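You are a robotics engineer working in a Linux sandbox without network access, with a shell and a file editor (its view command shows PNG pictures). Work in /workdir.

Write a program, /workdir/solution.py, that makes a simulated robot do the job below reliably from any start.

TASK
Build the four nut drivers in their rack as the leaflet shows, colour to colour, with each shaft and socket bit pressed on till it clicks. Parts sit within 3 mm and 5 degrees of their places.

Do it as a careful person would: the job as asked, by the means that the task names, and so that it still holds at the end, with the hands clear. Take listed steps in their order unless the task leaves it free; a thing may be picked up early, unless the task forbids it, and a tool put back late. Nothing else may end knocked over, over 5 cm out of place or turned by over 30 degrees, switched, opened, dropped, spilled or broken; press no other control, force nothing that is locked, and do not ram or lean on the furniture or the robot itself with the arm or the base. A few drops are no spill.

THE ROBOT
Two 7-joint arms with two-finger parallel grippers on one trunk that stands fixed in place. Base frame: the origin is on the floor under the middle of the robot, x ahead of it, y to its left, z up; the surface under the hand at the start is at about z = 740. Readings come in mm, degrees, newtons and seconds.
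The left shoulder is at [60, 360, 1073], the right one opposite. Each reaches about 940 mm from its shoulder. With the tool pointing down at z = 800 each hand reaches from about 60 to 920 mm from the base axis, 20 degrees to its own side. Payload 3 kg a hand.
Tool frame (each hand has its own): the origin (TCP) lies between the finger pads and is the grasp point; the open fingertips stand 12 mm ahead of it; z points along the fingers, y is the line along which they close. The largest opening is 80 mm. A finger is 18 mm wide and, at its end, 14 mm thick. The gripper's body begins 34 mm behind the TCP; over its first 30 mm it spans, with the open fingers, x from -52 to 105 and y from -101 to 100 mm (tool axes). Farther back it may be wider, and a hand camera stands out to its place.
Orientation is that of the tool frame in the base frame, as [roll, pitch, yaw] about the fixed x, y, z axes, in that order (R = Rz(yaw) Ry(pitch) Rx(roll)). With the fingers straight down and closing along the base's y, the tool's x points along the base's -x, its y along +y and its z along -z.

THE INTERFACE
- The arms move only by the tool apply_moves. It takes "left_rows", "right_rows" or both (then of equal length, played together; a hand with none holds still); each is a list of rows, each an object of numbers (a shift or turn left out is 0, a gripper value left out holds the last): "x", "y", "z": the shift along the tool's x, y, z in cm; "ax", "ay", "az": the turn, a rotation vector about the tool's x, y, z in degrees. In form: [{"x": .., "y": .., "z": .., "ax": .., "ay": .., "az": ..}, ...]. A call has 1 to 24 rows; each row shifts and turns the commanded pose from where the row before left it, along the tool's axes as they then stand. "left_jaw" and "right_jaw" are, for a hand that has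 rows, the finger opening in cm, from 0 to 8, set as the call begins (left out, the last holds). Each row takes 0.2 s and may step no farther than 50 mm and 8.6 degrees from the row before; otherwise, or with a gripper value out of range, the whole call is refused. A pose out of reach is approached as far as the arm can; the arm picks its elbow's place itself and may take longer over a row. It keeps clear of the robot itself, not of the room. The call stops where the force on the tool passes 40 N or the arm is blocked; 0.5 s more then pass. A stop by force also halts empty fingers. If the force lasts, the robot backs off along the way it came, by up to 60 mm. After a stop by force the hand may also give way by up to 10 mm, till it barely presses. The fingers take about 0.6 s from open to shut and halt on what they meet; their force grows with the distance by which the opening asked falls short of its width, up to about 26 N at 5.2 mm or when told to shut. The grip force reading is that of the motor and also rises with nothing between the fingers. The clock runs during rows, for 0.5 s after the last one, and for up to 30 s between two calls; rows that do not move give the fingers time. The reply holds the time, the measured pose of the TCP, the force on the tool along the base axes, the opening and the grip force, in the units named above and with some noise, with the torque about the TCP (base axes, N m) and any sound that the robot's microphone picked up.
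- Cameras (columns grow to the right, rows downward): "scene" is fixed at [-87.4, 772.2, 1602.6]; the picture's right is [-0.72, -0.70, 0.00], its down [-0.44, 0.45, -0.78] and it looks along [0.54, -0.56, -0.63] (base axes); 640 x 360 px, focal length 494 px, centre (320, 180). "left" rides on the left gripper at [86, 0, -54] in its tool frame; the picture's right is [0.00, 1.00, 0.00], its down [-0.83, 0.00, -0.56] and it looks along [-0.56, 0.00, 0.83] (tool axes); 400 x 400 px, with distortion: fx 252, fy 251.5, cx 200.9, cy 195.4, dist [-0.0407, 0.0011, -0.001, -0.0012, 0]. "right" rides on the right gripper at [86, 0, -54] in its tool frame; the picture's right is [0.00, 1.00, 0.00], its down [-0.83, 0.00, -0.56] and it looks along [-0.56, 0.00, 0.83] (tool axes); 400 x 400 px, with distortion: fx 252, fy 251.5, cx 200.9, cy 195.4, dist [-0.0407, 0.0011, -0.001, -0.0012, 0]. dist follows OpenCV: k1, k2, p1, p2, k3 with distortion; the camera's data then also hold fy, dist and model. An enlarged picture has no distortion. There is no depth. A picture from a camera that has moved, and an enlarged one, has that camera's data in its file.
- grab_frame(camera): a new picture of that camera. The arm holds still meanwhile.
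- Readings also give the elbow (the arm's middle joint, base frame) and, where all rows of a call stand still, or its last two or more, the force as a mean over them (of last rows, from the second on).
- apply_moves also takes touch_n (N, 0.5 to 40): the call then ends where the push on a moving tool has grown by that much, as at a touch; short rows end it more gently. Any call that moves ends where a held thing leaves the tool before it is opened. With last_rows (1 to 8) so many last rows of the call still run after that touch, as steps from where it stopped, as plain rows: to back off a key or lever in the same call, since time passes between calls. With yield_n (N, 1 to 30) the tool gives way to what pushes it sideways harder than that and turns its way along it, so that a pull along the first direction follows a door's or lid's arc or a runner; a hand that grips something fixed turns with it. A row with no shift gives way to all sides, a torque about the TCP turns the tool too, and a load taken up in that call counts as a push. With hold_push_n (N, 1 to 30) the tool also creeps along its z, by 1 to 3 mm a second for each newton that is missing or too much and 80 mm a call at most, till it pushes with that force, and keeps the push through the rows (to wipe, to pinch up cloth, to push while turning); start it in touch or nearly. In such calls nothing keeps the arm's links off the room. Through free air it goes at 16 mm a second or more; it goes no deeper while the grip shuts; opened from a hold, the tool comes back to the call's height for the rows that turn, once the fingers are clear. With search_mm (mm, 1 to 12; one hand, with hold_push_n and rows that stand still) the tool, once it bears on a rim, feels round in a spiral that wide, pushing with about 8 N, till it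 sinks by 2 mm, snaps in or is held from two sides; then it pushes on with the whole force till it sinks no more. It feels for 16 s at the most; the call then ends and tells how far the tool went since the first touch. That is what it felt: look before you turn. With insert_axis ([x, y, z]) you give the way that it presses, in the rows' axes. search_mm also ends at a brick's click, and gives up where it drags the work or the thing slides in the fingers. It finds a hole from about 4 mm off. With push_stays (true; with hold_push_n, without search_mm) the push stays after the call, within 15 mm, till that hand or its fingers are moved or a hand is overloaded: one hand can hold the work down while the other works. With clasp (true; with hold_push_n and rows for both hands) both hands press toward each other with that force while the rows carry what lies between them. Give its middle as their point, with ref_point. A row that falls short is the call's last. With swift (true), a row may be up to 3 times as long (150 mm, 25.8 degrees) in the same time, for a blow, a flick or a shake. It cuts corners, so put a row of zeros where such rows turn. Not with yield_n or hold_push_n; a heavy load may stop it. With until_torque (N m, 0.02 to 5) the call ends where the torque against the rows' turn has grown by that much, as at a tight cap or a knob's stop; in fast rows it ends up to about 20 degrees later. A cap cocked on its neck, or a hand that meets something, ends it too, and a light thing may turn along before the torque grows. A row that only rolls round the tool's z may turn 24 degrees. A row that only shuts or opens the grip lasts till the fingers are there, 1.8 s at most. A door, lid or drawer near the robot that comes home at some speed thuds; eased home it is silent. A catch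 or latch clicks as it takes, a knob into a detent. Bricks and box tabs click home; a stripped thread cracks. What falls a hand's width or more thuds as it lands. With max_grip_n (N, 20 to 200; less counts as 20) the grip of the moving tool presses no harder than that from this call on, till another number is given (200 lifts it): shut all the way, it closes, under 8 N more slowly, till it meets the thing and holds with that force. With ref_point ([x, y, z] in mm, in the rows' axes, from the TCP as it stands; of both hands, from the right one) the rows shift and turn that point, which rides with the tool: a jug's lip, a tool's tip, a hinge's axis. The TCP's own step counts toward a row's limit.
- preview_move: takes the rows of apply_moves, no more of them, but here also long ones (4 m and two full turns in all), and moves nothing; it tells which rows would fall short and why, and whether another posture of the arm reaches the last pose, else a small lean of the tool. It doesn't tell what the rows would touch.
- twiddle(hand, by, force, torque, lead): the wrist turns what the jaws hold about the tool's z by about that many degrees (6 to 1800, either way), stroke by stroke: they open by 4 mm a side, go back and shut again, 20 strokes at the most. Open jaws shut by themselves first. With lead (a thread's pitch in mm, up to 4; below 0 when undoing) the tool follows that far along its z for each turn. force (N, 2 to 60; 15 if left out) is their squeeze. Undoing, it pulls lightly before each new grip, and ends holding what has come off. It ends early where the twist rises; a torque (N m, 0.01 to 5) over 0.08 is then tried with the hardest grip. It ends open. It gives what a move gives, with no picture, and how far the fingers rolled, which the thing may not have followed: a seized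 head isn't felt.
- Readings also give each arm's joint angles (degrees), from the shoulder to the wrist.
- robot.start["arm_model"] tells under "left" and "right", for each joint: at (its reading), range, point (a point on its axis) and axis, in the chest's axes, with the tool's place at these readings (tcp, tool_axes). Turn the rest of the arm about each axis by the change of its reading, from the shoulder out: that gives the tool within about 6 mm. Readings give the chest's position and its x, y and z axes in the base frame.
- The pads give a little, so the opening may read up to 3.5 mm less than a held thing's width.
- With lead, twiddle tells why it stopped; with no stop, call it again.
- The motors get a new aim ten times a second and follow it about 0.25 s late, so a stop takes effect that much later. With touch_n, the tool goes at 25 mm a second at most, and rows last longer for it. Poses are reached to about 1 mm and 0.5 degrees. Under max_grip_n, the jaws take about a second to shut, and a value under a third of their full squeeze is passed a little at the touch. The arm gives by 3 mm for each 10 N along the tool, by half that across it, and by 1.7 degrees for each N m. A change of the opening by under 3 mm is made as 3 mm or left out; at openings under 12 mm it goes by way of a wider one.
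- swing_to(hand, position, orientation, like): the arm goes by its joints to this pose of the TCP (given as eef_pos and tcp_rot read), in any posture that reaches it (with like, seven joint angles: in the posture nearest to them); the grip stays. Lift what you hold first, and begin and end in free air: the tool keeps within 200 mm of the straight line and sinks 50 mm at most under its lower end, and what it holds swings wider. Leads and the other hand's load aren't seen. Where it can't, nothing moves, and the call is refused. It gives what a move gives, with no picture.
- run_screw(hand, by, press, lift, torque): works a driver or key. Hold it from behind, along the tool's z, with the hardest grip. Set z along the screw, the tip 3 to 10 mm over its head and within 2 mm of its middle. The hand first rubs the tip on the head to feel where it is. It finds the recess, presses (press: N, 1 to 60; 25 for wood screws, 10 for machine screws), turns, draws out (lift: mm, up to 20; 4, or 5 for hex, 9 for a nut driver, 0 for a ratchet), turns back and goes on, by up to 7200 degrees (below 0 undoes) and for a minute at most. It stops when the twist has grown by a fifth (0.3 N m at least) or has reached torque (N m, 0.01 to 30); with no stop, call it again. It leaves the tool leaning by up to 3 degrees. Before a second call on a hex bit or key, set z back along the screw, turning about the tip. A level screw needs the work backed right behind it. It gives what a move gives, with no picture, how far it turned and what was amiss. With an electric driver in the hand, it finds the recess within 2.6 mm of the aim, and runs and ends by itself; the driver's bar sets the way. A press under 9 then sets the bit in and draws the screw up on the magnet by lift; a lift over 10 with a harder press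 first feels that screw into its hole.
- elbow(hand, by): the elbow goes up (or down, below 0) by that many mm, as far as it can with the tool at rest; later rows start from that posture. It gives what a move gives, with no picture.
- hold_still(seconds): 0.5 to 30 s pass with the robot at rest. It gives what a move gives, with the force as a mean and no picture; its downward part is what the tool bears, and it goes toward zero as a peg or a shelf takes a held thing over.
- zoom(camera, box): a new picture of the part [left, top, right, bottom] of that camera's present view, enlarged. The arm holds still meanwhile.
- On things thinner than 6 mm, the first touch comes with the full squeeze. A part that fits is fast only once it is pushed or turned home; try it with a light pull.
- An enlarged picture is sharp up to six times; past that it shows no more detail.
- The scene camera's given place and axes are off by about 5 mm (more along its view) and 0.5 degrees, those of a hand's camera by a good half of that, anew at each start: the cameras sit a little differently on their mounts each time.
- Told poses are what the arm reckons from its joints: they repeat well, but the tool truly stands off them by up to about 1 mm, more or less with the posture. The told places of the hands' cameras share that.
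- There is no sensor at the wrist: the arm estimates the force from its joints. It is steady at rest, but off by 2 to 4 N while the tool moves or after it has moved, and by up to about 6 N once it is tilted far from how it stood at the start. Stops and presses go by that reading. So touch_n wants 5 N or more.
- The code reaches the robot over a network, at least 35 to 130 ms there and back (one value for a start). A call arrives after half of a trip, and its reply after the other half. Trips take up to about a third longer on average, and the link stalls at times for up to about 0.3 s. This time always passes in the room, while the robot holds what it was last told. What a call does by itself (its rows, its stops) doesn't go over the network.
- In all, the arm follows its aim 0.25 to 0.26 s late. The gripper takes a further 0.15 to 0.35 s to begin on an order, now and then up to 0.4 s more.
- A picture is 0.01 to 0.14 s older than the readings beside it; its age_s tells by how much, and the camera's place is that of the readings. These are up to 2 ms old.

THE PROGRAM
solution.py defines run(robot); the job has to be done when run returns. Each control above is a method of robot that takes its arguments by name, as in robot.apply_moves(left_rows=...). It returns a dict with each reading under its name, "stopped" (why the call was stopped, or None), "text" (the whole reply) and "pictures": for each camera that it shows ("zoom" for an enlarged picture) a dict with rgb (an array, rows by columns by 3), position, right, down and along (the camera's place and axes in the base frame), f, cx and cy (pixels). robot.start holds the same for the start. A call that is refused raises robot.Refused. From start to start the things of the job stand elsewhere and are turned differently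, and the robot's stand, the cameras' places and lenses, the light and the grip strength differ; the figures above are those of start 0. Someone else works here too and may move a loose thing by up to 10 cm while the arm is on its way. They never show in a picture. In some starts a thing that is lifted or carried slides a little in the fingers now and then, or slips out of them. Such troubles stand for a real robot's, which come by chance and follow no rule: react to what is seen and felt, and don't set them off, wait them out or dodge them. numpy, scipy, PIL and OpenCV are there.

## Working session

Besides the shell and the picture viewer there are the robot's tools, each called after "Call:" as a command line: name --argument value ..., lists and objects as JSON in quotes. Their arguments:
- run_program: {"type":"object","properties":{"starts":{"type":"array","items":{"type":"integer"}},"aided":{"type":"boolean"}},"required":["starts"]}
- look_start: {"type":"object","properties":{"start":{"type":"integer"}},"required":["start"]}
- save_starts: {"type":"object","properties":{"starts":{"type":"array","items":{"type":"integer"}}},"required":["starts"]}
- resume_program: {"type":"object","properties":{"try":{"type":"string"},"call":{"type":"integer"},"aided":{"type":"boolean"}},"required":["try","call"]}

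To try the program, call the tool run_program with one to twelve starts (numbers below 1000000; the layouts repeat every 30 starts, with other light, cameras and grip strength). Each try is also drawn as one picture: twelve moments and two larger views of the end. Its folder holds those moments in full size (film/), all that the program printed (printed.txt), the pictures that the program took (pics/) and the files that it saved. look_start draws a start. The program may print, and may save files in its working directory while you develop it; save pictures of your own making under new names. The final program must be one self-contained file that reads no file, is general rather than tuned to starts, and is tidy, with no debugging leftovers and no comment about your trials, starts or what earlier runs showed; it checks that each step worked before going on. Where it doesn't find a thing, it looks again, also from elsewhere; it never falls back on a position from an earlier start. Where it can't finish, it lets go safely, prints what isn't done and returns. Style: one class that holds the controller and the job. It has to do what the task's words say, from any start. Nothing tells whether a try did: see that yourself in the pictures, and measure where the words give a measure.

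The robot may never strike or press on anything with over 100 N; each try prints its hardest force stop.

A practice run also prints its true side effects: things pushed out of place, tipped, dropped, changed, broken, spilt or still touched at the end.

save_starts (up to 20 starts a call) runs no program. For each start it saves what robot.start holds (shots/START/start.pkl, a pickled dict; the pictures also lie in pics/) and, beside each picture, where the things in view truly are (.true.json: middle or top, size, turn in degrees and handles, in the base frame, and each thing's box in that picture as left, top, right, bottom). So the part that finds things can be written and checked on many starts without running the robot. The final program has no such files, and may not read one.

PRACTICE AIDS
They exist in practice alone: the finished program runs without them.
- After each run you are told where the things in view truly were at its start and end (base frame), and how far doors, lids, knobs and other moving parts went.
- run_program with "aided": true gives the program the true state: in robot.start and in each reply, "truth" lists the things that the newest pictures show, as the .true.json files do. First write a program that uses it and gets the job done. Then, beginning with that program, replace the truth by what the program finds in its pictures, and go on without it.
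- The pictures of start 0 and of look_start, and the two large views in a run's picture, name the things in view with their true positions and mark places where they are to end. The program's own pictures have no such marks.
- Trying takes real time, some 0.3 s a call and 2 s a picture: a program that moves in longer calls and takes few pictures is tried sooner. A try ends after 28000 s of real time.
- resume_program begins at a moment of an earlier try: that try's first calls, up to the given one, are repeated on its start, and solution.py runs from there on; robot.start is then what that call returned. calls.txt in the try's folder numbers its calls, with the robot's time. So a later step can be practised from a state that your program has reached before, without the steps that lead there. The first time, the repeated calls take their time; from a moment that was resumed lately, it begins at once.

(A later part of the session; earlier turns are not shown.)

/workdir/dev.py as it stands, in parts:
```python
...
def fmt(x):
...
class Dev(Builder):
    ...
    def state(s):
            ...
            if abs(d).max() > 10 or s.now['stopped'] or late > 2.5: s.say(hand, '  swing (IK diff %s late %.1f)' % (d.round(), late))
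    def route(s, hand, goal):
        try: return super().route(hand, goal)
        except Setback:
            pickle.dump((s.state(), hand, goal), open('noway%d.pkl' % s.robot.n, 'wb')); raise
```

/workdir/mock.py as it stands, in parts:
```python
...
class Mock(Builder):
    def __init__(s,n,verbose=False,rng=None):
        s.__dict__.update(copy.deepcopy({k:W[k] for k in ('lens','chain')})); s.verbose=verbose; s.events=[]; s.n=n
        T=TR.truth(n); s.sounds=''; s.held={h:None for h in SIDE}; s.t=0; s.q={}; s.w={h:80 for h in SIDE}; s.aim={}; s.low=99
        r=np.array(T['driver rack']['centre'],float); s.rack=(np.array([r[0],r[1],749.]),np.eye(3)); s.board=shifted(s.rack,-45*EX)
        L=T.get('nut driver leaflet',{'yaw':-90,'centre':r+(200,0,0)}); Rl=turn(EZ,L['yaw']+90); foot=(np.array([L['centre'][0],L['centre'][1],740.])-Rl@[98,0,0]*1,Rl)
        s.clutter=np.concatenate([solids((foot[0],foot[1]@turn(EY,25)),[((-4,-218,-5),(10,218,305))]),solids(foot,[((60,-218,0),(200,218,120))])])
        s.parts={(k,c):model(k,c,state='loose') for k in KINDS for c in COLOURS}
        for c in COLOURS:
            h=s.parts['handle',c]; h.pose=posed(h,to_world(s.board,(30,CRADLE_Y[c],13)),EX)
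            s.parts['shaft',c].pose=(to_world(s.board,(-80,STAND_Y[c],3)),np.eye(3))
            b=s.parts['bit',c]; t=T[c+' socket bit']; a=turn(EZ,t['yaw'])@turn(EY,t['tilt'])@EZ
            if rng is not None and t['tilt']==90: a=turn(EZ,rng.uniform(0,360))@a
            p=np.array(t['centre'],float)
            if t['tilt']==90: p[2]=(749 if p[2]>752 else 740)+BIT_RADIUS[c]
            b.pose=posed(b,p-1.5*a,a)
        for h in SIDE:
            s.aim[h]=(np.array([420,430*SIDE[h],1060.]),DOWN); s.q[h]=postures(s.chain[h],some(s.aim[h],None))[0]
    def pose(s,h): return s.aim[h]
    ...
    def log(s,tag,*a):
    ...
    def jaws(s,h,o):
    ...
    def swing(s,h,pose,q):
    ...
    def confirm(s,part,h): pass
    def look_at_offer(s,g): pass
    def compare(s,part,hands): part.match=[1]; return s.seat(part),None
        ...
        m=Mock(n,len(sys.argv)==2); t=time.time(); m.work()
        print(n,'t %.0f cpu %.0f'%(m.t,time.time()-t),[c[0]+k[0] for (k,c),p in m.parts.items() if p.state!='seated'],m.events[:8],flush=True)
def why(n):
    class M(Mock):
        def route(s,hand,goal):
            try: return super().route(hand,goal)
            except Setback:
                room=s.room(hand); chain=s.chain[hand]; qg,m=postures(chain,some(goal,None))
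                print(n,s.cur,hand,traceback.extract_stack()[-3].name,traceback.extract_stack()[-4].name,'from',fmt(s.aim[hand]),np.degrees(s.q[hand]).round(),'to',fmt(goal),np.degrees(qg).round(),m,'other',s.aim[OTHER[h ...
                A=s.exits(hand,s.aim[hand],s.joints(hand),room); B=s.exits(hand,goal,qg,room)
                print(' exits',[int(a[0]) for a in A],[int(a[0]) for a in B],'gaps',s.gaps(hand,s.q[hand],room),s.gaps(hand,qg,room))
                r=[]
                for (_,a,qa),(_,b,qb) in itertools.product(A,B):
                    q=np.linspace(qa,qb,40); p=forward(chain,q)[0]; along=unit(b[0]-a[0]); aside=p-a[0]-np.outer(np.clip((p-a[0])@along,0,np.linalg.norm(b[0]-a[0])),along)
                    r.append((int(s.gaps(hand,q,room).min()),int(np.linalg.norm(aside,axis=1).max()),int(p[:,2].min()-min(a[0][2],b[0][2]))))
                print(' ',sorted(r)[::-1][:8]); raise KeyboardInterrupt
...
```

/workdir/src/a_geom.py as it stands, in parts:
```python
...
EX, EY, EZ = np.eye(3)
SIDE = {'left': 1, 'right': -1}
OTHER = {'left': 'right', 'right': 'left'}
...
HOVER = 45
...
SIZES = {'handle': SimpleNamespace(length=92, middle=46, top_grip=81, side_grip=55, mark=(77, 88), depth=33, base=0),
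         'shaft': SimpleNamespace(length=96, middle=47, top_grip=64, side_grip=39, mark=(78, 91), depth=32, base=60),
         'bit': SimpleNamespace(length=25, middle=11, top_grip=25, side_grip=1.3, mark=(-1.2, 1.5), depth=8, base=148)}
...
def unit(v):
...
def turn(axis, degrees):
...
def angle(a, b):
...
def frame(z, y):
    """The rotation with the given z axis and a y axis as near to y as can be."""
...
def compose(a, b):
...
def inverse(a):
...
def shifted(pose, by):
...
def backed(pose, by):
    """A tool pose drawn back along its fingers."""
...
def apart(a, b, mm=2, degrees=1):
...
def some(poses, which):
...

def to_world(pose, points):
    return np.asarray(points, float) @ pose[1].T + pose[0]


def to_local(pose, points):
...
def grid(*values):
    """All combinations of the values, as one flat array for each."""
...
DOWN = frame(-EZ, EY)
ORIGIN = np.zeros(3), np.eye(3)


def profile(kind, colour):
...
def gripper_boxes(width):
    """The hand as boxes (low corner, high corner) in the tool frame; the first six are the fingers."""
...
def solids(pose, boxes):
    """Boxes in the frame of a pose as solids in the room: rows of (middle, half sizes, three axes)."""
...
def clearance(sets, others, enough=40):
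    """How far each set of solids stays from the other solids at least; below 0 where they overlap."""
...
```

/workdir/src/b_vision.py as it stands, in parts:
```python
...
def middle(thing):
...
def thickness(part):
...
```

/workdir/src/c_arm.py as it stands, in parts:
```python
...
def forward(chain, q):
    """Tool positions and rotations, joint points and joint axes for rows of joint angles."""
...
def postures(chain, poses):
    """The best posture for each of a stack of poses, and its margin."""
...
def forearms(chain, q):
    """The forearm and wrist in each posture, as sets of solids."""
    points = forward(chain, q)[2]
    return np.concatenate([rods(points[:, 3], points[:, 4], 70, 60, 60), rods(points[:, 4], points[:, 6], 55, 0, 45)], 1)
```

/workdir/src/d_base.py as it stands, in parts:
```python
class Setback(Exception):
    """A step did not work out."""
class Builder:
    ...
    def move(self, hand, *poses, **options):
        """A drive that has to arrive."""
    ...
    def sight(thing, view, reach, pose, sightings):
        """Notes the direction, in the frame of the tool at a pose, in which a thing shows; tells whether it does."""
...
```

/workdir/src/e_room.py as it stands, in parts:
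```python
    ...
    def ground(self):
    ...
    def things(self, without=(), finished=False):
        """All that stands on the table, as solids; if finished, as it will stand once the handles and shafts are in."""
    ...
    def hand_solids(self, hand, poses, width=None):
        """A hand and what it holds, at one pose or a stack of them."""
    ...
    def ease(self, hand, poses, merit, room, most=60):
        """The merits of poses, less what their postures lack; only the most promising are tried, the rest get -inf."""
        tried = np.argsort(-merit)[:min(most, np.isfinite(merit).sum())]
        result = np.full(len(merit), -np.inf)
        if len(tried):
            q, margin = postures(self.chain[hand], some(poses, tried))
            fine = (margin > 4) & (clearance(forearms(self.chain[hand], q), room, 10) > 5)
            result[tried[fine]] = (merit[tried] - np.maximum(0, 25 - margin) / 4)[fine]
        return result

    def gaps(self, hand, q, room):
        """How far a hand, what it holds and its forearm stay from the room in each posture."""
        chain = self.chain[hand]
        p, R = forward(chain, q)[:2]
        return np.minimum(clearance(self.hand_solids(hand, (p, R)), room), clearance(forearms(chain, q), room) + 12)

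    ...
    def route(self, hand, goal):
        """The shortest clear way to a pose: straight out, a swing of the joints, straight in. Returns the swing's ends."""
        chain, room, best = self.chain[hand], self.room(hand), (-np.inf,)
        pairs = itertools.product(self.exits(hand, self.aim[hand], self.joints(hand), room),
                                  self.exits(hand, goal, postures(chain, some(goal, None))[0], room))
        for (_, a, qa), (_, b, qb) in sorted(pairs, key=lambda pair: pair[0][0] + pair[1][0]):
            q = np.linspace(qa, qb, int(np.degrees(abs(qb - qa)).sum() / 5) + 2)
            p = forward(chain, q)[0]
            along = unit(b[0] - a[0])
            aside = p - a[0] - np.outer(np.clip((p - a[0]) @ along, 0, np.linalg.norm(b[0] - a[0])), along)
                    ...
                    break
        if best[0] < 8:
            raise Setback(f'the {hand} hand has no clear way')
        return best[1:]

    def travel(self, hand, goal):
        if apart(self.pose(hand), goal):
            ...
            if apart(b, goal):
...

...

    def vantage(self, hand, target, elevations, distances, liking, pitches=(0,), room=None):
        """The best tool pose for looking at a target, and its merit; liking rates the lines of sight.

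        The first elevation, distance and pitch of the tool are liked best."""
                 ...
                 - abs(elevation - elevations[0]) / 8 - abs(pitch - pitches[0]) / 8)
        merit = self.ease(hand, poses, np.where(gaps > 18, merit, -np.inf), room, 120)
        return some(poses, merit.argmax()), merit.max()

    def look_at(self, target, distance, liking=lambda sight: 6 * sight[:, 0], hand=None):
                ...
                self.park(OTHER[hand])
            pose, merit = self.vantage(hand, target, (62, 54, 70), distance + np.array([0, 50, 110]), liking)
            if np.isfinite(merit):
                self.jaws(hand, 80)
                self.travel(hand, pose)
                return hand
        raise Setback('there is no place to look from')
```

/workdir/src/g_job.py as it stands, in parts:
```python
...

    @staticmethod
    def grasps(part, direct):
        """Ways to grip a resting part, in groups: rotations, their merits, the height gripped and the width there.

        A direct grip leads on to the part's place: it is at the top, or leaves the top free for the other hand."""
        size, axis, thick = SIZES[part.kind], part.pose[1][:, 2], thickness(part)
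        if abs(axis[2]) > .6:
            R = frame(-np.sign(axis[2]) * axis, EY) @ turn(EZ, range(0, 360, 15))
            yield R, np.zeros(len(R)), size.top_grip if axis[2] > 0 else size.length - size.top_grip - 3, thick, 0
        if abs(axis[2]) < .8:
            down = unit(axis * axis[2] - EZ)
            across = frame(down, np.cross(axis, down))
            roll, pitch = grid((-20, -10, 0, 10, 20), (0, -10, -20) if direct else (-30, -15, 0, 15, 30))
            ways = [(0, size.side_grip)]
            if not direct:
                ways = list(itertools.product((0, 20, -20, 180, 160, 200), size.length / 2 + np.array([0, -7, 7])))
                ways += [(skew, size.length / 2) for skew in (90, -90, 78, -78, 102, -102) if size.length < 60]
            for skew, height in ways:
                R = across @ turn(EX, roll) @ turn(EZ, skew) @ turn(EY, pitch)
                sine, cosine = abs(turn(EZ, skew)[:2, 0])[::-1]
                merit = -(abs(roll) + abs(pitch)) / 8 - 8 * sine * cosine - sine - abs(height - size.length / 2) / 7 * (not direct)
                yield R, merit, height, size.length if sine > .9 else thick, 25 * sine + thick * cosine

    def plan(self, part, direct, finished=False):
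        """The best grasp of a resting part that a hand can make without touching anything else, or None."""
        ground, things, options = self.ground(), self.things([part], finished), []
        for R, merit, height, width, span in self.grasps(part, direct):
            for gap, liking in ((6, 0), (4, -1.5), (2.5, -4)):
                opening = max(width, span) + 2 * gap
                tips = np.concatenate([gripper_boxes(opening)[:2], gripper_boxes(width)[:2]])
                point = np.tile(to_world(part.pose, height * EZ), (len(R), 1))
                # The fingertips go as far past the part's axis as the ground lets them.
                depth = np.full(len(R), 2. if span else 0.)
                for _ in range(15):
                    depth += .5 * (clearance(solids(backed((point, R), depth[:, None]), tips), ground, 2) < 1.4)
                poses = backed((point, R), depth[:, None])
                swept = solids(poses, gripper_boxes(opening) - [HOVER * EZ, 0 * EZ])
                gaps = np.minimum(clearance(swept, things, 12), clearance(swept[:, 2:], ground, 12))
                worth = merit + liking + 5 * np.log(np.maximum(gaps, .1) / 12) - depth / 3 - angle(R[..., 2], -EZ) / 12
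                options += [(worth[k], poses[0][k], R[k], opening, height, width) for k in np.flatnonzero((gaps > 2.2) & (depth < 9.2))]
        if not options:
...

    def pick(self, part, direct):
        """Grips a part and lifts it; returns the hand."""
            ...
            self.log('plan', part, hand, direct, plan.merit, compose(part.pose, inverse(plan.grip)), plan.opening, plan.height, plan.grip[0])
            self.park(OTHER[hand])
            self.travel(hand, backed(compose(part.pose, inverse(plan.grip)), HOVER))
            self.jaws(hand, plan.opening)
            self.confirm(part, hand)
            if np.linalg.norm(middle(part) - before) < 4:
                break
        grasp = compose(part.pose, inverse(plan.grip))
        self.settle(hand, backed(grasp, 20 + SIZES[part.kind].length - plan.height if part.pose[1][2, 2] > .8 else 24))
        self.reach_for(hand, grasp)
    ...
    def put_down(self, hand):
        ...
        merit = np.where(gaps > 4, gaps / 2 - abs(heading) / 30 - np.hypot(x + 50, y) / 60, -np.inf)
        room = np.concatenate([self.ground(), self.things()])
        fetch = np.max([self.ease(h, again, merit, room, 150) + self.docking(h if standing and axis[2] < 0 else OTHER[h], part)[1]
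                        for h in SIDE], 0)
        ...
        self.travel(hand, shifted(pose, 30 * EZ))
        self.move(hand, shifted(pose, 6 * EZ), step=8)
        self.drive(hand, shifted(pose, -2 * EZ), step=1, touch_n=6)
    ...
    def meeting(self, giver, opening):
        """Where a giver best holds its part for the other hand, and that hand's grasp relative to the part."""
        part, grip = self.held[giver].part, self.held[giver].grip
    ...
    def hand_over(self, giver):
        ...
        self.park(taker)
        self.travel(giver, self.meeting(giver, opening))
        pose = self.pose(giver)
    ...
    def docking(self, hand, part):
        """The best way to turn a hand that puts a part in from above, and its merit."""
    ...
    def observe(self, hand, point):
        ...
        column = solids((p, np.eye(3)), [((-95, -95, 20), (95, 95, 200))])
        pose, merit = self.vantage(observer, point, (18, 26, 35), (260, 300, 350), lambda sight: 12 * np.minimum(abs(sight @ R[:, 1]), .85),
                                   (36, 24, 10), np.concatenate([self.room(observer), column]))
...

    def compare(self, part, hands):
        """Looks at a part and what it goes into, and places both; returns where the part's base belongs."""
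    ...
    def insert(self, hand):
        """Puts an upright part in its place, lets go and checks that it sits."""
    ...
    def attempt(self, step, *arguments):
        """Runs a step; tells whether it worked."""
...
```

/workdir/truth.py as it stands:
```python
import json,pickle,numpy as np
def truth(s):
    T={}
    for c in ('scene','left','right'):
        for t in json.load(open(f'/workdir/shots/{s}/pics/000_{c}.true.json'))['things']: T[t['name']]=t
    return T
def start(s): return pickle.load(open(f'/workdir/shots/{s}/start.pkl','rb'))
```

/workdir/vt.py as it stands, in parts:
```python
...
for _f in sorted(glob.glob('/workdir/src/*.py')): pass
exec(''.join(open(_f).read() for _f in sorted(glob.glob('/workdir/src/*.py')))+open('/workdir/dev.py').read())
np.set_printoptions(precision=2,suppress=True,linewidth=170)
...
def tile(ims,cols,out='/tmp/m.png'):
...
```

```bash
cd /workdir; for n in 12 13 17; do python mock.py $n | grep -E "bit|put down|SETB" | cut -c1-200 | awk '!s[substr($0,6)]++' | head -12; done; python - <<'E'
import cv2,numpy as np
ims=[cv2.resize(cv2.imread(f'/workdir/shots/{s}/pics/000_scene.png'),(384,216)) for s in range(1,17)]
cv2.imwrite('/tmp/m.png',np.vstack([np.hstack(ims[i:i+4]) for i in range(0,16,4)]))
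E
```

```text
t0 plan <yellow bit loose [ 551.32 -179.7   755.85] ax [-0.88  0.47  0.  ] m []> right False -7.45 ([ 550.   -179.    762.85] [180.   0. -28.]) 25.70 12.50 [12.5  0.   7. ]
t11 put down ([ 548.   -310.    762.85] [180.   0. 180.]) 11.17
t23 plan <green bit loose [ 532.21 -134.73  756.65] ax [ 0.53 -0.85  0.  ] m []> right False -14.11 ([ 533.   -136.    762.65] [-180.    0. -148.]) 37.00 12.50 [-0.  12.5  6. ]
t33 put down ([500.   -50.   762.65] [180.   0. -90.]) 12.03
t393 plan <yellow bit loose [ 546.5  -310.    755.85] ax [1. 0. 0.] m []> right True 0.81 ([ 536.8  -310.    762.85] [180.   0. 180.]) 25.70 1.30 [1.3 0.  7. ]
t444 plan <green bit loose [498.5  -50.   756.65] ax [1. 0. 0.] m []> right True 0.93 ([488.8  -50.   762.65] [180.   0. 180.]) 27.30 1.30 [1.3 0.  6. ]
t495 SETBACK build no hand gets at it
t495 plan <blue bit loose [ 546.14 -101.23  758.1 ] ax [0.57 0.82 0.  ] m []> right True -10.12 ([ 539.3  -108.28  766.96] [-170.    0. -125.]) 26.20 1.30 [1.3 0.  9. ]
t0 plan <green bit loose [ 486.53 -303.29  756.65] ax [0.98 0.19 0.  ] m []> right False -7.85 ([ 494.87 -301.66  762.65] [-180.    0. -169.]) 27.30 19.50 [19.5  0.   6. ]
t10 put down ([ 521.   -180.    762.65] [180.   0. 180.]) 11.48
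t20 plan <blue bit loose [486.49 -91.13 758.1 ] ax [-1.    0.09  0.  ] m []> right False -10.88 ([491.97 -91.61 762.6 ] [180.   0. -25.]) 37.65 5.50 [ 5.17 -1.88  4.5 ]
t32 put down ([523.  -80.  762.6] [180.   0. 180.]) 10.72
t409 SETBACK build no hand gets at it
t411 plan <green bit loose [ 512.5  -180.    756.65] ax [1. 0. 0.] m []> right True 1.15 ([ 502.8  -180.    762.65] [180.   0. 180.]) 27.30 1.30 [1.3 0.  6. ]
t469 plan <red bit loose [ 460.53 -373.71  755.1 ] ax [ 0.98 -0.19  0.  ] m []> right True -0.46 ([ 451.01 -371.86  762.6 ] [180.   0. 169.]) 24.20 1.30 [1.3 0.  7.5]
t524 plan <blue bit loose [528.5 -80.  758.1] ax [1. 0. 0.] m []> right True -2.09 ([517.76 -80.   764.01] [-180.   10. -180.]) 30.20 1.30 [1.28 0.   5.77]
t0 plan <green bit loose [ 571.79 -156.51  756.65] ax [ 0.14 -0.99  0.  ] m []> right False -11.35 ([ 572.   -158.    762.65] [-180.    0. -172.]) 37.00 12.50 [-0.  12.5  6. ]
t10 put down ([ 500.   -100.    762.65] [180.   0. -90.]) 12.03
t21 plan <red bit loose [ 501.75 -236.7   755.1 ] ax [-0.5  -0.87  0.  ] m []> right False -7.01 ([ 497.5  -244.06  762.6 ] [ 180.    0. -120.]) 24.20 19.50 [-19.5  -0.    7.5]
t30 put down ([ 571.  -180.   762.6] [180.   0.   0.]) 11.50
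t400 plan <yellow bit loose [ 576.51 -112.82  755.85] ax [ 0.99 -0.12  0.  ] m []> left True -2.71 ([ 565.42 -111.46  764.22] [180.  10. 173.]) 25.70 1.30 [1.28 0.   8.27]
t450 plan <green bit loose [ 498.5  -100.    756.65] ax [1. 0. 0.] m []> right True 1.05 ([ 488.8  -100.    762.65] [180.   0. 180.]) 27.30 1.30 [1.3 0.  6. ]
t501 plan <red bit loose [ 562.5 -180.   755.1] ax [1. 0. 0.] m []> right True 0.45 ([ 552.8 -180.   762.6] [180.   0. 180.]) 24.20 1.30 [1.3 0.  7.5]
t552 SETBACK build no hand gets at it
```

View /tmp/m.png

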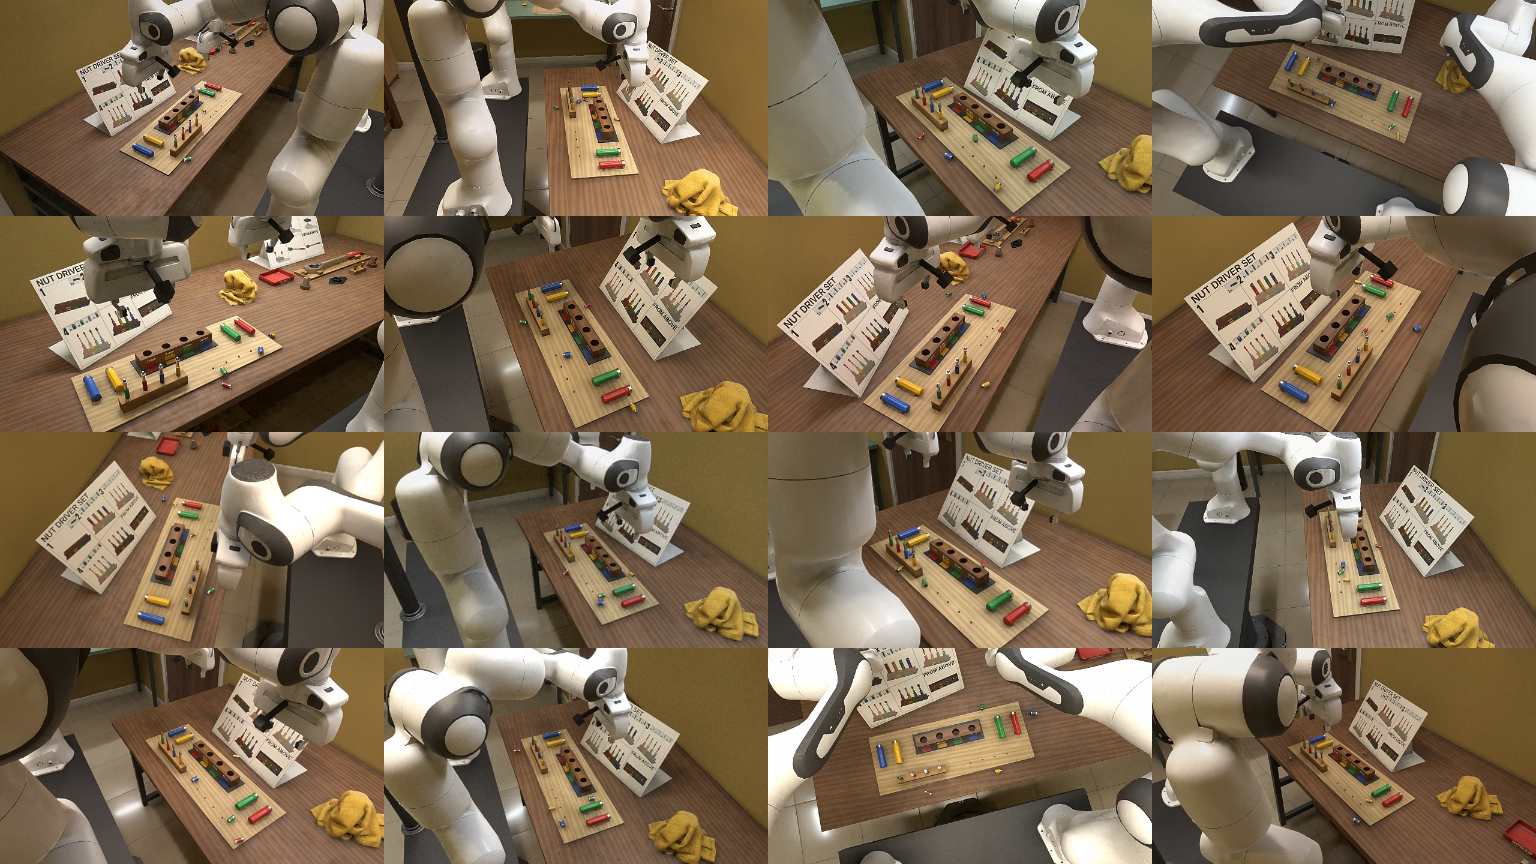

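```bash
cd /workdir; cat > t6.py <<'E'
from mock import *
for n in range(30):
    T=TR.truth(n); L=T.get('nut driver leaflet'); r=T['driver rack']['centre']
    print(n, L and (L['centre'][0]-98-r[0]+45, L['centre'][1]-r[1], L['yaw']+90),end='; ')
print()
for n,c in ((1,'red'),(12,'red'),(13,'yellow'),(16,'red'),(17,'blue'),(25,'red')):
    m=Mock(n); part=m.parts['bit',c]; ground=m.ground(); things=m.things([part]); best=[]
    for R, merit, height, width, span in m.grasps(part, False):
        for gap in (2.5,):
            opening = max(width, span) + 2 * gap
            tips = np.concatenate([gripper_boxes(opening)[:2], gripper_boxes(width)[:2]])
            point = np.tile(to_world(part.pose, height * EZ), (len(R), 1)); depth=np.full(len(R),2.)
            for _ in range(15): depth += .5 * (clearance(solids(backed((point, R), depth[:, None]), tips), ground, 2) < 1.4)
            poses = backed((point, R), depth[:, None]); swept = solids(poses, gripper_boxes(opening) - [HOVER * EZ, 0 * EZ])
            g=clearance(swept, things, 12)
            for k in range(len(R)):
                if depth[k]<9.2: best.append((g[k],len(best),poses[0][k],R[k],swept[k],depth[k]))
    best.sort(reverse=True); print(n,c,to_local(m.board,middle(part)),part.pose[1][:,2],len(best))
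    for g,_,p,R,sw,d in best[:3]:
        print('  ',round(g,1),fmt((p,R)),d,[(h,postures(m.chain[h],some((p,R),None))[1].round(),clearance(forearms(m.chain[h],postures(m.chain[h],some((p,R),None))[0]),things).round()) for h in SIDE],'box',np.argmin([clearance(sw[None,i:i+1],things)[0] for i in range(13)]),to_local(m.board,things[np.argmin([clearance(sw[None],things[i:i+1])[0] for i in range(len(things))])][0]))
E
python t6.py
```

```text
0 (204.0, 62.0, -3.0); 1 (186.0, 53.0, -5.0); 2 (205.0, 65.0, 13.0); 3 (148.0, 9.0, 3.0); 4 (210.0, 60.0, 15.0); 5 None; 6 (213.0, -1.0, -2.0); 7 (197.0, 134.0, 18.0); 8 (148.0, 96.0, -1.0); 9 None; 10 (194.0, 96.0, 11.0); 11 (178.0, 105.0, -6.0); 12 None; 13 (175.0, -7.0, -3.0); 14 (189.0, -2.0, 13.0); 15 (190.0, 109.0, 11.0); 16 None; 17 None; 18 (167.0, 37.0, 8.0); 19 (222.0, 28.0, 4.0); 20 (172.0, 94.0, 5.0); 21 (155.0, 128.0, -2.0); 22 None; 23 None; 24 (216.0, 35.0, 0.0); 25 (222.0, 28.0, 4.0); 26 (153.0, 35.0, 1.0); 27 (210.0, 3.0, -7.0); 28 (223.0, 1.0, -10.0); 29 (219.0, 25.0, -14.0); 
1 red [-44.36  89.46   6.1 ] [ 0.24 -0.97  0.  ] 40
   -3.6 ([556.  118.  762.6] [-180.    0. -178.]) 7.5 [('left', array([49.]), array([-21.])), ('right', array([49.]), array([-21.]))] box 7 [-80. 160.  51.]
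   -3.6 ([556.  118.  762.6] [180.   0.   2.]) 7.5 [('left', array([49.]), array([-21.])), ('right', array([49.]), array([-22.]))] box 7 [-80. 160.  51.]
   -8.2 ([557.52 118.38 763.96] [180.  10.  14.]) 9.0 [('left', array([55.]), array([-9.])), ('right', array([44.]), array([-9.]))] box 7 [-80. 160.  51.]
12 red [115.34  13.54   6.1 ] [-0.22  0.97  0.  ] 76
   7.0 ([715.   -5.  762.6] [-180.    0. -179.]) 7.5 [('left', array([38.]), array([-4.])), ('right', array([39.]), array([-4.]))] box 8 [213.11   0.   125.68]
   5.2 ([715.   -5.  762.6] [ 180.    0. -167.]) 7.5 [('left', array([38.]), array([-4.])), ('right', array([39.]), array([-4.]))] box 8 [213.11   0.   125.68]
   2.3 ([714.28  -5.17 763.57] [ 180.    5. -167.]) 8.5 [('left', array([41.]), array([1.])), ('right', array([42.]), array([1.]))] box 6 [45.  0. 23.]
13 yellow [161.83  -1.94  -2.15] [0.78 0.63 0.  ] 96
   -17.2 ([716.24 -67.35 755.54] [-180.   15. -161.]) 9.0 [('left', array([34.]), array([-2.])), ('right', array([48.]), array([2.]))] box 9 [45.  0. 23.]
   -17.2 ([705.36 -76.16 755.54] [-180.   15. -161.]) 9.0 [('left', array([35.]), array([7.])), ('right', array([49.]), array([12.]))] box 9 [45.  0. 23.]
   -17.2 ([710.8  -71.76 755.54] [-180.   15. -161.]) 9.0 [('left', array([35.]), array([2.])), ('right', array([49.]), array([7.]))] box 9 [45.  0. 23.]
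16 red [158.49  48.18  -2.9 ] [-0.99 -0.12  0.  ] 40
   -29.7 ([750.05 127.15 753.6 ] [-180.    0. -173.]) 7.5 [('left', array([42.]), array([-36.])), ('right', array([-1.]), array([-2.]))] box 8 [213.11   0.   125.68]
   -30.3 ([750.05 127.15 753.6 ] [180.   0. 167.]) 7.5 [('left', array([42.]), array([-36.])), ('right', array([-1.]), array([-3.]))] box 8 [213.11   0.   125.68]
   -36.0 ([757.  128.  753.6] [-180.    0. -173.]) 7.5 [('left', array([40.]), array([-42.])), ('right', array([-1.]), array([-4.]))] box 8 [213.11   0.   125.68]
17 blue [129.67  59.93   5.68] [ 0.89  0.05 -0.45] 134
   1.7 ([724.46 -10.34 763.17] [ 180.    3. -177.]) 6.0 [('left', array([37.]), array([-6.])), ('right', array([40.]), array([-6.]))] box 8 [213.11   0.   125.68]
   -3.9 ([730.53 -10.02 762.99] [ 180.    3. -177.]) 9.0 [('left', array([36.]), array([-12.])), ('right', array([38.]), array([-12.]))] box 8 [213.11   0.   125.68]
   -4.4 ([724.48  -8.89 765.55] [-171.     4.4  165.7]) 8.5 [('left', array([40.]), array([-5.])), ('right', array([36.]), array([-9.]))] box 6 [213.11   0.   125.68]
25 red [ 15.44 161.41   6.1 ] [-0.96 -0.28  0.  ] 40
   -1.4 ([520.73 142.93 762.6 ] [-180.   -0. -164.]) 7.5 [('left', array([41.]), array([16.])), ('right', array([50.]), array([-2.]))] box 5 [45.  0. 23.]
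   -1.4 ([520.73 142.93 762.6 ] [180.   0.  16.]) 7.5 [('left', array([41.]), array([16.])), ('right', array([50.]), array([-2.]))] box 4 [45.  0. 23.]
   -1.4 ([507.27 139.07 762.6 ] [180.   0.  -4.]) 7.5 [('left', array([39.]), array([7.])), ('right', array([51.]), array([-2.]))] box 0 [45.   0.   1.5]
```

```bash
cd /workdir; python - <<'E'
from mock import *
m=Mock(1); c=m.chain['left']; q,_=postures(c,some((np.array([556,118,762.6]),DOWN),None)); p,R,pts,ax=forward(c,q); print(np.degrees(q)); print(pts[0]); print(ax[0]); print(forearms(c,q)[0][:,:2]); print(np.degrees(c.limits))
E
```

```text
[[ 23.25  33.03   2.4  124.58  -3.42  22.44  28.4 ]]
[[  59.86  359.82 1073.1 ]
 [  59.86  359.82 1073.1 ]
 [ 218.15  291.89 1338.01]
 [ 280.29  261.43 1293.05]
 [ 478.52  159.87  969.66]
 [ 478.52  159.87  969.66]
 [ 555.95  118.    862.6 ]]
[[ 0.    0.   -1.  ]
 [ 0.39  0.92  0.  ]
 [-0.5   0.22 -0.84]
 [ 0.43  0.9  -0.02]
 [-0.34  0.18  0.92]
 [ 0.48  0.88  0.  ]
 [ 0.   -0.    1.  ]]
[[[ 379.41  210.65 1131.36]
  [  70.     70.    256.34]]

 [[ 529.81  132.14  898.75]
  [  55.     55.     91.8 ]]]
[[-164.  164.]
 [ -99.   99.]
 [-164.  164.]
 [   6.  174.]
 [-164.  164.]
 [ -33.  179.]
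 [-209.  119.]]
```

```bash
cd /workdir; ls runs/021_start0/film; python - <<'E'
import cv2,numpy as np,glob
f=sorted(glob.glob('/workdir/runs/021_start0/film/*'))
print(f)
E
```

```text
00_0s.png
01_25s.png
02_43s.png
03_70s.png
04_95s.png
05_125s.png
06_156s.png
07_200s.png
08_253s.png
09_320s.png
10_380s.png
11_455s.png
['/workdir/runs/021_start0/film/00_0s.png', '/workdir/runs/021_start0/film/01_25s.png', '/workdir/runs/021_start0/film/02_43s.png', '/workdir/runs/021_start0/film/03_70s.png', '/workdir/runs/021_start0/film/04_95s.png', '/workdir/runs/021_start0/film/05_125s.png', '/workdir/runs/021_start0/film/06_156s.png', '/workdir/runs/021_start0/film/07_200s.png', '/workdir/runs/021_start0/film/08_253s.png', '/workdir/runs/021_start0/film/09_320s.png', '/workdir/runs/021_start0/film/10_380s.png', '/workdir/runs/021_start0/film/11_455s.png']
```

```bash
cd /workdir; python - <<'E'
p='/workdir/src/c_arm.py'; s=open(p).read()
s=s[:s.index("    points = forward(chain, q)[2]")]+'''    _, R, points, axes = forward(chain, q)
    wrist, hinge = points[:, 4], axes[:, 5]
    return np.concatenate([solids((wrist, frame(wrist - points[:, 3], hinge)), [((-60, -65, -450), (60, 130, 35))]),
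                           solids((wrist, frame(R[..., 2], hinge)), [((-135, -55, -80), (135, 55, 50))])], 1)
'''
open(p,'w').write(s)
E
python - <<'E'
import sys; sys.path.insert(0,'/workdir')
from mock import *
m=Mock(1); c=m.chain['left']; q,_=postures(c,some((np.array([556,118,762.6]),DOWN),None)); print(forearms(c,q)[0])
E
```

```text
[[[ 389.03  242.23 1140.89]
  [  60.     97.5   242.5 ]
  [  -0.72    0.39   -0.57]
  [   0.47    0.88    0.01]
  [   0.5    -0.26   -0.82]]

 [[ 478.52  159.87  984.66]
  [ 135.     55.     65.  ]
  [  -0.88    0.48   -0.  ]
  [   0.48    0.88    0.  ]
  [   0.     -0.     -1.  ]]]
```

```bash
cd /workdir; sed -i 's/((-135, -55, -80), (135, 55, 50))/((-135, -55, -80), (50, 55, 50))/' src/c_arm.py; python - <<'E'
p='/workdir/src/e_room.py'; s=open(p).read()
s=s.replace('''        if best[0] < 8:
            raise Setback(f'the {hand} hand has no clear way')
        return best[1:]
''','''        return best[1:] if best[0] > 8 else None
''')
old=s[s.index("    def travel(self"):s.index("    def vantage(self")]
s=s.replace(old,'''    def travel(self, hand, *goals):
        """Goes to the first of the poses that has a clear way, and returns it."""
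        for goal in goals:
            if not apart(self.pose(hand), goal):
                return goal
            way = self.route(hand, goal)
            if way:
                if apart(self.aim[hand], way[0]):
                    self.move(hand, way[0])
                self.swing(hand, *way[1:])
                if apart(way[1], goal):
                    self.move(hand, goal)
                return goal
        raise Setback(f'the {hand} hand has no clear way')

    def park(self, hand):
        self.travel(hand, PARK[hand])

    def parked(self, hand):
        """A parked arm, as solids."""
        q = postures(self.chain[hand], some(PARK[hand], None))[0]
        return np.concatenate([solids(PARK[hand], gripper_boxes(80)), forearms(self.chain[hand], q)[0]])

''')
s=s.replace('''        """The best tool pose for looking at a target, and its merit; liking rates the lines of sight.
''','''        """The best tool poses for looking at a target; liking rates the lines of sight.
''')
s=s.replace('''        merit = self.ease(hand, poses, np.where(gaps > 18, merit, -np.inf), room, 120)
        return some(poses, merit.argmax()), merit.max()
''','''        return best_of(poses, self.ease(hand, poses, np.where(gaps > 18, merit, -np.inf), room, 150))
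''')
s=s.replace('''            pose, merit = self.vantage(hand, target, (62, 54, 70), distance + np.array([0, 50, 110]), liking)
            if np.isfinite(merit):
                self.jaws(hand, 80)
                self.travel(hand, pose)
''','''            poses = self.vantage(hand, target, (62, 54, 70), distance + np.array([0, 50, 110]), liking)
            if poses:
                self.travel(hand, *poses)
                self.jaws(hand, 80)
''')
s=s.replace("(clearance(forearms(self.chain[hand], q), room, 10) > 5)","(clearance(forearms(self.chain[hand], q), room, 10) > 3)")
s=s.replace("clearance(forearms(chain, q), room) + 12)","clearance(forearms(chain, q), room) + 8)")
open(p,'w').write(s)

p='/workdir/src/a_geom.py'; s=open(p).read()
s=s.replace('''def to_world(''','''def best_of(poses, merit):
    """The ten best of a stack of poses, without those whose merit is -inf."""
    return [some(poses, k) for k in np.argsort(-merit)[:10] if np.isfinite(merit[k])]


def to_world(''')
s=s.replace('''ORIGIN = np.zeros(3), np.eye(3)
''','''ORIGIN = np.zeros(3), np.eye(3)
PARK = {hand: (np.array([400, 560 * side, 1060.]), DOWN) for hand, side in SIDE.items()}
''')
open(p,'w').write(s)

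p='/workdir/src/g_job.py'; s=open(p).read()
old=s[s.index("    @staticmethod\n    def grasps"):s.index("    def pick(self")]
s=s.replace(old,'''    @staticmethod
    def grasps(part, direct):
        """Ways to grip a resting part, in groups: rotations, their merits, how far the tool may stay back from the
        part's axis, the height gripped, the width there, and the width that the fingers have to straddle.

        A direct grip leads on to the part's place: it is at the top, or leaves the top free for the other hand."""
        size, axis, thick = SIZES[part.kind], part.pose[1][:, 2], thickness(part)
        if abs(axis[2]) > .6:
            R = frame(-np.sign(axis[2]) * axis, EY) @ turn(EZ, range(0, 360, 15))
            yield R, 0, 0, size.top_grip if axis[2] > 0 else size.length - size.top_grip - 3, thick, thick
        if abs(axis[2]) < .8:
            down = unit(axis * axis[2] - EZ)
            roll, pitch = grid((-20, -10, 0, 10, 20), (0, -10, -20) if direct else range(-36, 37, 12))
            slack = 8.9 + (0 if direct else 5 * abs(np.tan(np.radians(pitch))))
            ways = [(0, size.side_grip)]
            if not direct:
                ways = list(itertools.product((-30, -15, 0, 15, 30, 150, 165, 180, 195, 210), size.length / 2 + np.array([0, -6, 6])))
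                ways += [(skew, size.length / 2) for skew in (75, 90, 105, 255, 270, 285) if size.length < 60]
            for skew, height in ways:
                R = frame(down, np.cross(axis, down)) @ turn(EX, roll) @ turn(EZ, skew) @ turn(EY, pitch)
                cosine, sine, _ = abs(turn(EZ, skew)[0])
                merit = -(abs(roll) + abs(pitch)) / 8 - 12 * sine * cosine - sine - abs(height - size.length / 2) / 6 * (not direct)
                yield R, merit, slack, height, size.length if sine > .9 else thick, 25 * sine + thick * cosine

    def plan(self, part, direct, finished=False):
        """The best grasp of a resting part that a hand can make without touching anything else, or None."""
        ground, things, options = self.ground(), self.things([part], finished), []
        for R, merit, slack, height, width, span in self.grasps(part, direct):
            for gap, liking in ((6, 0), (4, -1.5), (2.5, -4)):
                opening = span + 2 * gap
                tips = np.concatenate([gripper_boxes(opening)[:2], gripper_boxes(width)[:2]])
                centred = np.tile(to_world(part.pose, height * EZ), (len(R), 1)), R
                # The fingertips go as far past the part's axis as the ground lets them.
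                back = np.minimum(np.full(len(R), 2.), slack)
                for _ in range(25):
                    low = clearance(solids(backed(centred, back[:, None]), tips), ground, 2) < 1.35
                    back += .5 * low
                    if not (low & (back < slack)).any():
                        break
                poses = backed(centred, back[:, None])
                swept = solids(poses, gripper_boxes(opening) - [HOVER * EZ, 0 * EZ])
                gaps = np.minimum(clearance(swept, things, 12), clearance(swept[:, 2:], ground, 12))
                worth = merit + liking + 5 * np.log(np.maximum(gaps, .1) / 12) - back / 3 - angle(R[..., 2], -EZ) / 12
                options += [(worth[k], poses[0][k], R[k], opening, height, width) for k in np.flatnonzero((gaps > 2) & (back <= slack))]
        if not options:
            return None
        worth, p, R, *details = map(np.array, zip(*options))
        best, upright = None, part.pose[1][2, 2] > .8
        for hand in SIDE:
            merit = worth - np.linalg.norm(p - self.chain[hand].points[0], axis=1) / 150
            if direct:
                merit += self.docking(hand if upright else OTHER[hand], part)[1]
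            for by in (0, HOVER):
                merit = self.ease(hand, backed((p, R), by), merit, np.concatenate([ground, things, self.parked(OTHER[hand])]), 200)
            k = merit.argmax()
            if merit[k] > (best.merit if best else -np.inf):
                opening, height, width = (values[k] for values in details)
                best = SimpleNamespace(merit=merit[k], hand=hand, grip=compose(inverse((p[k], R[k])), part.pose),
                                       opening=opening, height=height, width=width)
        return best

''')
old=s[s.index("        room = np.concatenate([self.ground(), self.things()])\n        fetch"):s.index("        self.move(hand, shifted(pose, 6 * EZ), step=8)")]
s=s.replace(old,'''        self.park(OTHER[hand])
        room = np.concatenate([self.ground(), self.things()])
        fetch = np.max([self.ease(h, again, merit, room, 200) + self.docking(h if standing and axis[2] < 0 else OTHER[h], part)[1]
                        for h in SIDE], 0)
        merit = self.ease(hand, poses, np.maximum(fetch, merit - 100), self.room(hand), 200)
        pose = shifted(self.travel(hand, *best_of(shifted(poses, 30 * EZ), merit)), -30 * EZ)
        self.log('put down', pose, merit.max())
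''')
old=s[s.index('        """Where a giver best holds'):s.index("    def look_at_offer")]
s=s.replace(old,'''        """The best poses for a hand to hold out its part to the other one."""
        part, grip = self.held[giver].part, self.held[giver].grip
        x, y, z, heading, pitch = grid((-130, -80, -30), (-120, -60, 0, 60, 120), (150, 190, 230, 270, 310), (90, 70, 50), (88, 75, 60))
        poses = to_world(self.board, np.column_stack([x, y, z])), turn(EZ, -SIDE[giver] * heading) @ turn(EY, -pitch) @ DOWN
        room, merits = np.concatenate([self.ground(), self.things()]), []
        for side in (1, -1):
            takes = compose(compose(poses, grip), (SIZES[part.kind].top_grip * EZ, frame(-EZ, side * np.cross(EZ, grip[1][1]))))
            gaps = np.minimum(clearance(self.hand_solids(giver, poses), room),
                              clearance(solids(takes, gripper_boxes(opening)), room))
            merit = -z / 30 - np.hypot(x + 50, y / 1.5) / 40 - angle(takes[1][..., 2], -EZ) / 15 + gaps / 10
            merit = self.ease(giver, poses, np.where(gaps > 25, merit, -np.inf), room, 300)
            merits.append(self.ease(OTHER[giver], takes, merit, room, 100))
        self.log('meeting', best_of(poses, np.max(merits, 0))[:1], np.max(merits))
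        return best_of(poses, np.max(merits, 0))

''')
s=s.replace("self.travel(giver, self.meeting(giver, opening))","self.travel(giver, *self.meeting(giver, opening))")
old=s[s.index("        pose, merit = self.vantage(observer"):s.index("    def compare(self")]
s=s.replace(old,'''        poses = self.vantage(observer, point, (18, 26, 35, 45), (260, 300, 350),
                             lambda sight: 12 * np.minimum(abs(sight @ R[:, 1]), .85) + 4 * SIDE[hand] * sight[:, 1],
                             (36, 24, 10), np.concatenate([self.room(observer), column]))
        self.jaws(observer, 80)
        arrived = self.attempt(self.travel, observer, *poses)
        self.log('observer', self.pose(observer), 0 if arrived else np.inf)
        return [hand, observer] if arrived else [hand]

''')
open(p,'w').write(s)
p='/workdir/dev.py'; s=open(p).read()
s=s[:s.index("    def route(s")]+'''    def route(s, hand, goal):
        way = super().route(hand, goal)
        if not way: s.log('no way', hand, goal); pickle.dump((s.state(), hand, goal), open('noway%d.pkl' % s.robot.n, 'wb'))
        return way
'''
open(p,'w').write(s)
p='/workdir/mock.py'; s=open(p).read()
s=s.replace("r+(200,0,0)","r+(268,0,0)").replace("(np.array([420,430*SIDE[h],1060.]),DOWN)","PARK[h]")
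s=s.replace("""            try: return super().route(hand,goal)
            except Setback:
""","""            way=super().route(hand,goal)
            if way: return way
            else:
""")
s=s.replace("m.events[:8]","list(dict.fromkeys(m.events))")
open(p,'w').write(s)
E
cat > mall.sh <<'E'
(python mock.py $(seq 0 2 29) > /tmp/a.txt 2>&1 & python mock.py $(seq 1 2 29) > /tmp/b.txt 2>&1; wait); cat /tmp/a.txt /tmp/b.txt | sort -n | cut -c1-250
E
export OMP_NUM_THREADS=1; bash mall.sh
```

```text
0 t 528 cpu 17 [] []
1 t 641 cpu 29 [] ['relay yb', 'relay gb', 'relay rb', 'relay bb']
2 t 702 cpu 37 [] ['relay yb', 'gb:move_aside:the left hand has no clear way', 'relay bb', 'relay gb', 'relay rb', 'gh:build:the left hand has no clear way', 'rh:build:the left hand has no clear way']
3 t 600 cpu 21 [] ['relay bb']
4 t 652 cpu 24 [] ['relay rb', 'relay bb']
5 t 610 cpu 24 [] ['relay yb', 'relay rb']
6 t 660 cpu 29 [] ['relay gb', 'relay rb', 'bb:move_aside:the left hand has no clear way', 'relay bb']
7 t 607 cpu 21 [] ['relay bb']
8 t 631 cpu 26 [] ['relay gb', 'rb:move_aside:the left hand has no clear way', 'relay rb']
9 t 642 cpu 26 [] ['relay gb', 'relay rb', 'relay bb']
10 t 624 cpu 24 [] ['relay yb', 'relay gb']
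11 t 684 cpu 33 [] ['relay yb', 'relay gb', 'rb:move_aside:the left hand has no clear way', 'relay bb', 'relay rb']
12 t 617 cpu 26 [] ['relay yb', 'relay gb', 'relay rb']
13 t 575 cpu 39 ['yb'] ['relay gb', 'relay bb', 'bs:build:no hand gets at it', 'bb:build:no hand gets at it']
14 t 615 cpu 21 [] ['relay gb']
15 t 613 cpu 22 [] ['relay yb']
16 t 592 cpu 24 [] ['relay rb', 'relay bb']
17 t 426 cpu 34 ['yb', 'gb', 'rb', 'bb'] ['relay gb', 'relay rb', 'relay bb', 'yb:build:the left hand has no clear way', 'gb:build:the left hand has no clear way', 'rb:build:the left hand has no clear way', 'bb:build:the left hand has no clear way', 
18 t 622 cpu 24 [] ['relay yb', 'relay gb']
19 t 580 cpu 21 [] ['relay rb']
20 t 654 cpu 29 [] ['relay yb', 'relay rb', 'bb:move_aside:the left hand has no clear way', 'relay bb']
21 t 663 cpu 26 [] ['relay yb', 'relay gb', 'relay bb']
22 t 583 cpu 20 [] ['relay bb']
23 t 623 cpu 24 [] ['relay yb', 'relay gb']
24 t 645 cpu 23 [] ['relay yb', 'relay gb']
25 t 644 cpu 26 [] ['relay gb', 'relay rb', 'relay bb']
26 t 633 cpu 26 [] ['relay yb', 'bb:move_aside:the left hand has no clear way', 'relay bb']
27 t 643 cpu 24 [] ['relay gb', 'relay rb', 'relay bb']
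28 t 597 cpu 17 [] []
29 t 633 cpu 25 [] ['relay yb', 'bb:move_aside:the left hand has no clear way', 'relay bb']
```

```bash
cd /workdir; export OMP_NUM_THREADS=1; python -c "
from mock import *
for n in (2,6,8,11,17,26): why(n)" | cut -c1-300; python mock.py 2 | grep -E "bit|put down|SETB" | cut -c1-200 | head -14
```

```text
2 gb left park pick from ([ 350.   -240.    805.35] [180.   0.  90.]) [[ 52.  42.  13.  99. -13.  40. -18.]] to ([ 400.  560. 1060.] [180.   0. 180.]) [[-11. -28. -19. 147. -10.  60. -22.]] [27.16] other [ 400. -560. 1060.]
 exits [162, 0, 30, 70, 120, 190, 240] [162, 0, 30, 70, 120, 190, 240] gaps [30.] [40.]
  [(40, 266, 0), (40, 261, 0), (40, 257, 0), (40, 247, 0), (40, 245, 0), (40, 244, 0), (40, 237, 0), (40, 237, 0)]
6 bb left park pick from ([ 400.  -290.   805.6] [180.   0.  90.]) [[ 55.  53.  10.  78. -11.  50. -22.]] to ([ 400.  560. 1060.] [180.   0. 180.]) [[-11. -28. -19. 147. -10.  60. -22.]] [27.16] other [ 400. -560. 1060.]
 exits [162, 0, 30, 70, 120, 190, 240] [162, 0, 30, 70, 120, 190, 240] gaps [31.82] [40.]
  [(40, 289, 0), (40, 281, 0), (40, 272, 0), (40, 262, 0), (40, 258, 0), (40, 254, 0), (40, 249, 0), (40, 246, 0)]
8 rb left park pick from ([ 350.   -340.    805.65] [180.   0.  90.]) [[ 61.  58.  10.  68. -11.  54. -18.]] to ([ 400.  560. 1060.] [180.   0. 180.]) [[-11. -28. -19. 147. -10.  60. -22.]] [27.16] other [ 400. -560. 1060.]
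 exits [162, 0, 30, 70, 120] [162, 0, 30, 70, 120, 190, 240] gaps [28.63] [40.]
  [(40, 319, 0), (40, 281, 0), (40, 277, 0), (39, 265, 0), (37, 273, 0), (37, 265, 0), (36, 266, 0), (33, 269, 0)]
11 rb left park pick from ([ 350.   -340.    805.65] [180.   0.  90.]) [[ 61.  58.  10.  68. -11.  54. -18.]] to ([ 400.  560. 1060.] [180.   0. 180.]) [[-11. -28. -19. 147. -10.  60. -22.]] [27.16] other [ 400. -560. 1060.]
 exits [162, 0, 30, 70, 120] [162, 0, 30, 70, 120, 190, 240] gaps [28.63] [40.]
  [(40, 319, 0), (40, 281, 0), (40, 277, 0), (40, 273, 0), (40, 272, 0), (40, 271, 0), (40, 265, 0), (40, 265, 0)]
17 yb left park pick from ([ 645. -166.  931.] [180.   0. 135.]) [[39. 56.  6. 52. -5. 72. -1.]] to ([ 400.  560. 1060.] [180.   0. 180.]) [[-11. -28. -19. 147. -10.  60. -22.]] [27.16] other [ 607.67 -307.62  941.21]
 exits [162, 0, 30, 70] [162, 0, 30, 70, 120, 190, 240] gaps [2.31] [40.]
  [(30, 243, 0), (30, 201, 0), (30, 199, 0), (30, 196, 0), (30, 193, 0), (30, 189, 0), (30, 188, 0), (22, 243, 0)]
26 bb left park pick from ([ 466.   -220.    807.35] [180.   0. -60.]) [[  47.   48.   10.   87.  -10.   46. -180.]] to ([ 400.  560. 1060.] [180.   0. 180.]) [[-11. -28. -19. 147. -10.  60. -22.]] [27.16] other [ 400. -560. 1060.]
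 exits [162, 0, 30, 70, 120, 190, 240] [162, 0, 30, 70, 120, 190, 240] gaps [32.08] [40.]
  [(40, 254, 0), (40, 245, 0), (40, 237, 0), (40, 236, 0), (40, 226, 0), (40, 222, 0), (40, 222, 0), (40, 216, 0)]
t0 plan <yellow bit loose [560.66  30.65 755.85] ax [-0.44  0.9   0.  ] m []> left False -16.00 ([560.    32.   762.35] [ 180.    0. -169.]) 39.69 12.50 [ -3.24 -12.07   6.5 ]
t15 put down ([ 350.   -240.    762.35] [180.   0.  90.]) 11.42
t22 plan <green bit loose [299.23 164.29 747.65] ax [ 0.52 -0.86  0.  ] m []> right False -11.87 ([300.   163.   753.65] [-180.    0. -164.]) 40.11 12.50 [ 3.24 12.07  6.  ]
t22 SETBACK move_aside the left hand has no clear way
t22 plan <blue bit loose [409.7  188.25 758.1 ] ax [0.87 0.5  0.  ] m []> left False -22.29 ([409.06 186.   765.41] [180.  24.   0.]) 40.26 6.50 [-5.14  3.25 10.29]
t40 put down ([350.    22.75 765.41] [180.  24. -90.]) 7.93
t103 plan <green bit loose [299.23 164.29 747.65] ax [ 0.52 -0.86  0.  ] m []> right False -11.87 ([300.   163.   753.65] [-180.    0. -164.]) 40.11 12.50 [ 3.24 12.07  6.  ]
t124 put down ([ 430.   -140.    762.65] [180.   0. -90.]) 9.45
t131 plan <red bit loose [443.7  201.75 755.1 ] ax [ 0.87 -0.5   0.  ] m []> left False -21.50 ([451.91 197.01 764.39] [180.  12. -30.]) 17.20 18.50 [-18.1   -0.    13.35]
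t150 put down ([ 405.98 -240.    764.39] [180.  12.   0.]) 8.73
t157 SETBACK build the left hand has no clear way
t157 SETBACK build the left hand has no clear way
t157 SETBACK build the left hand has no clear way
t157 SETBACK build the left hand has no clear way
```

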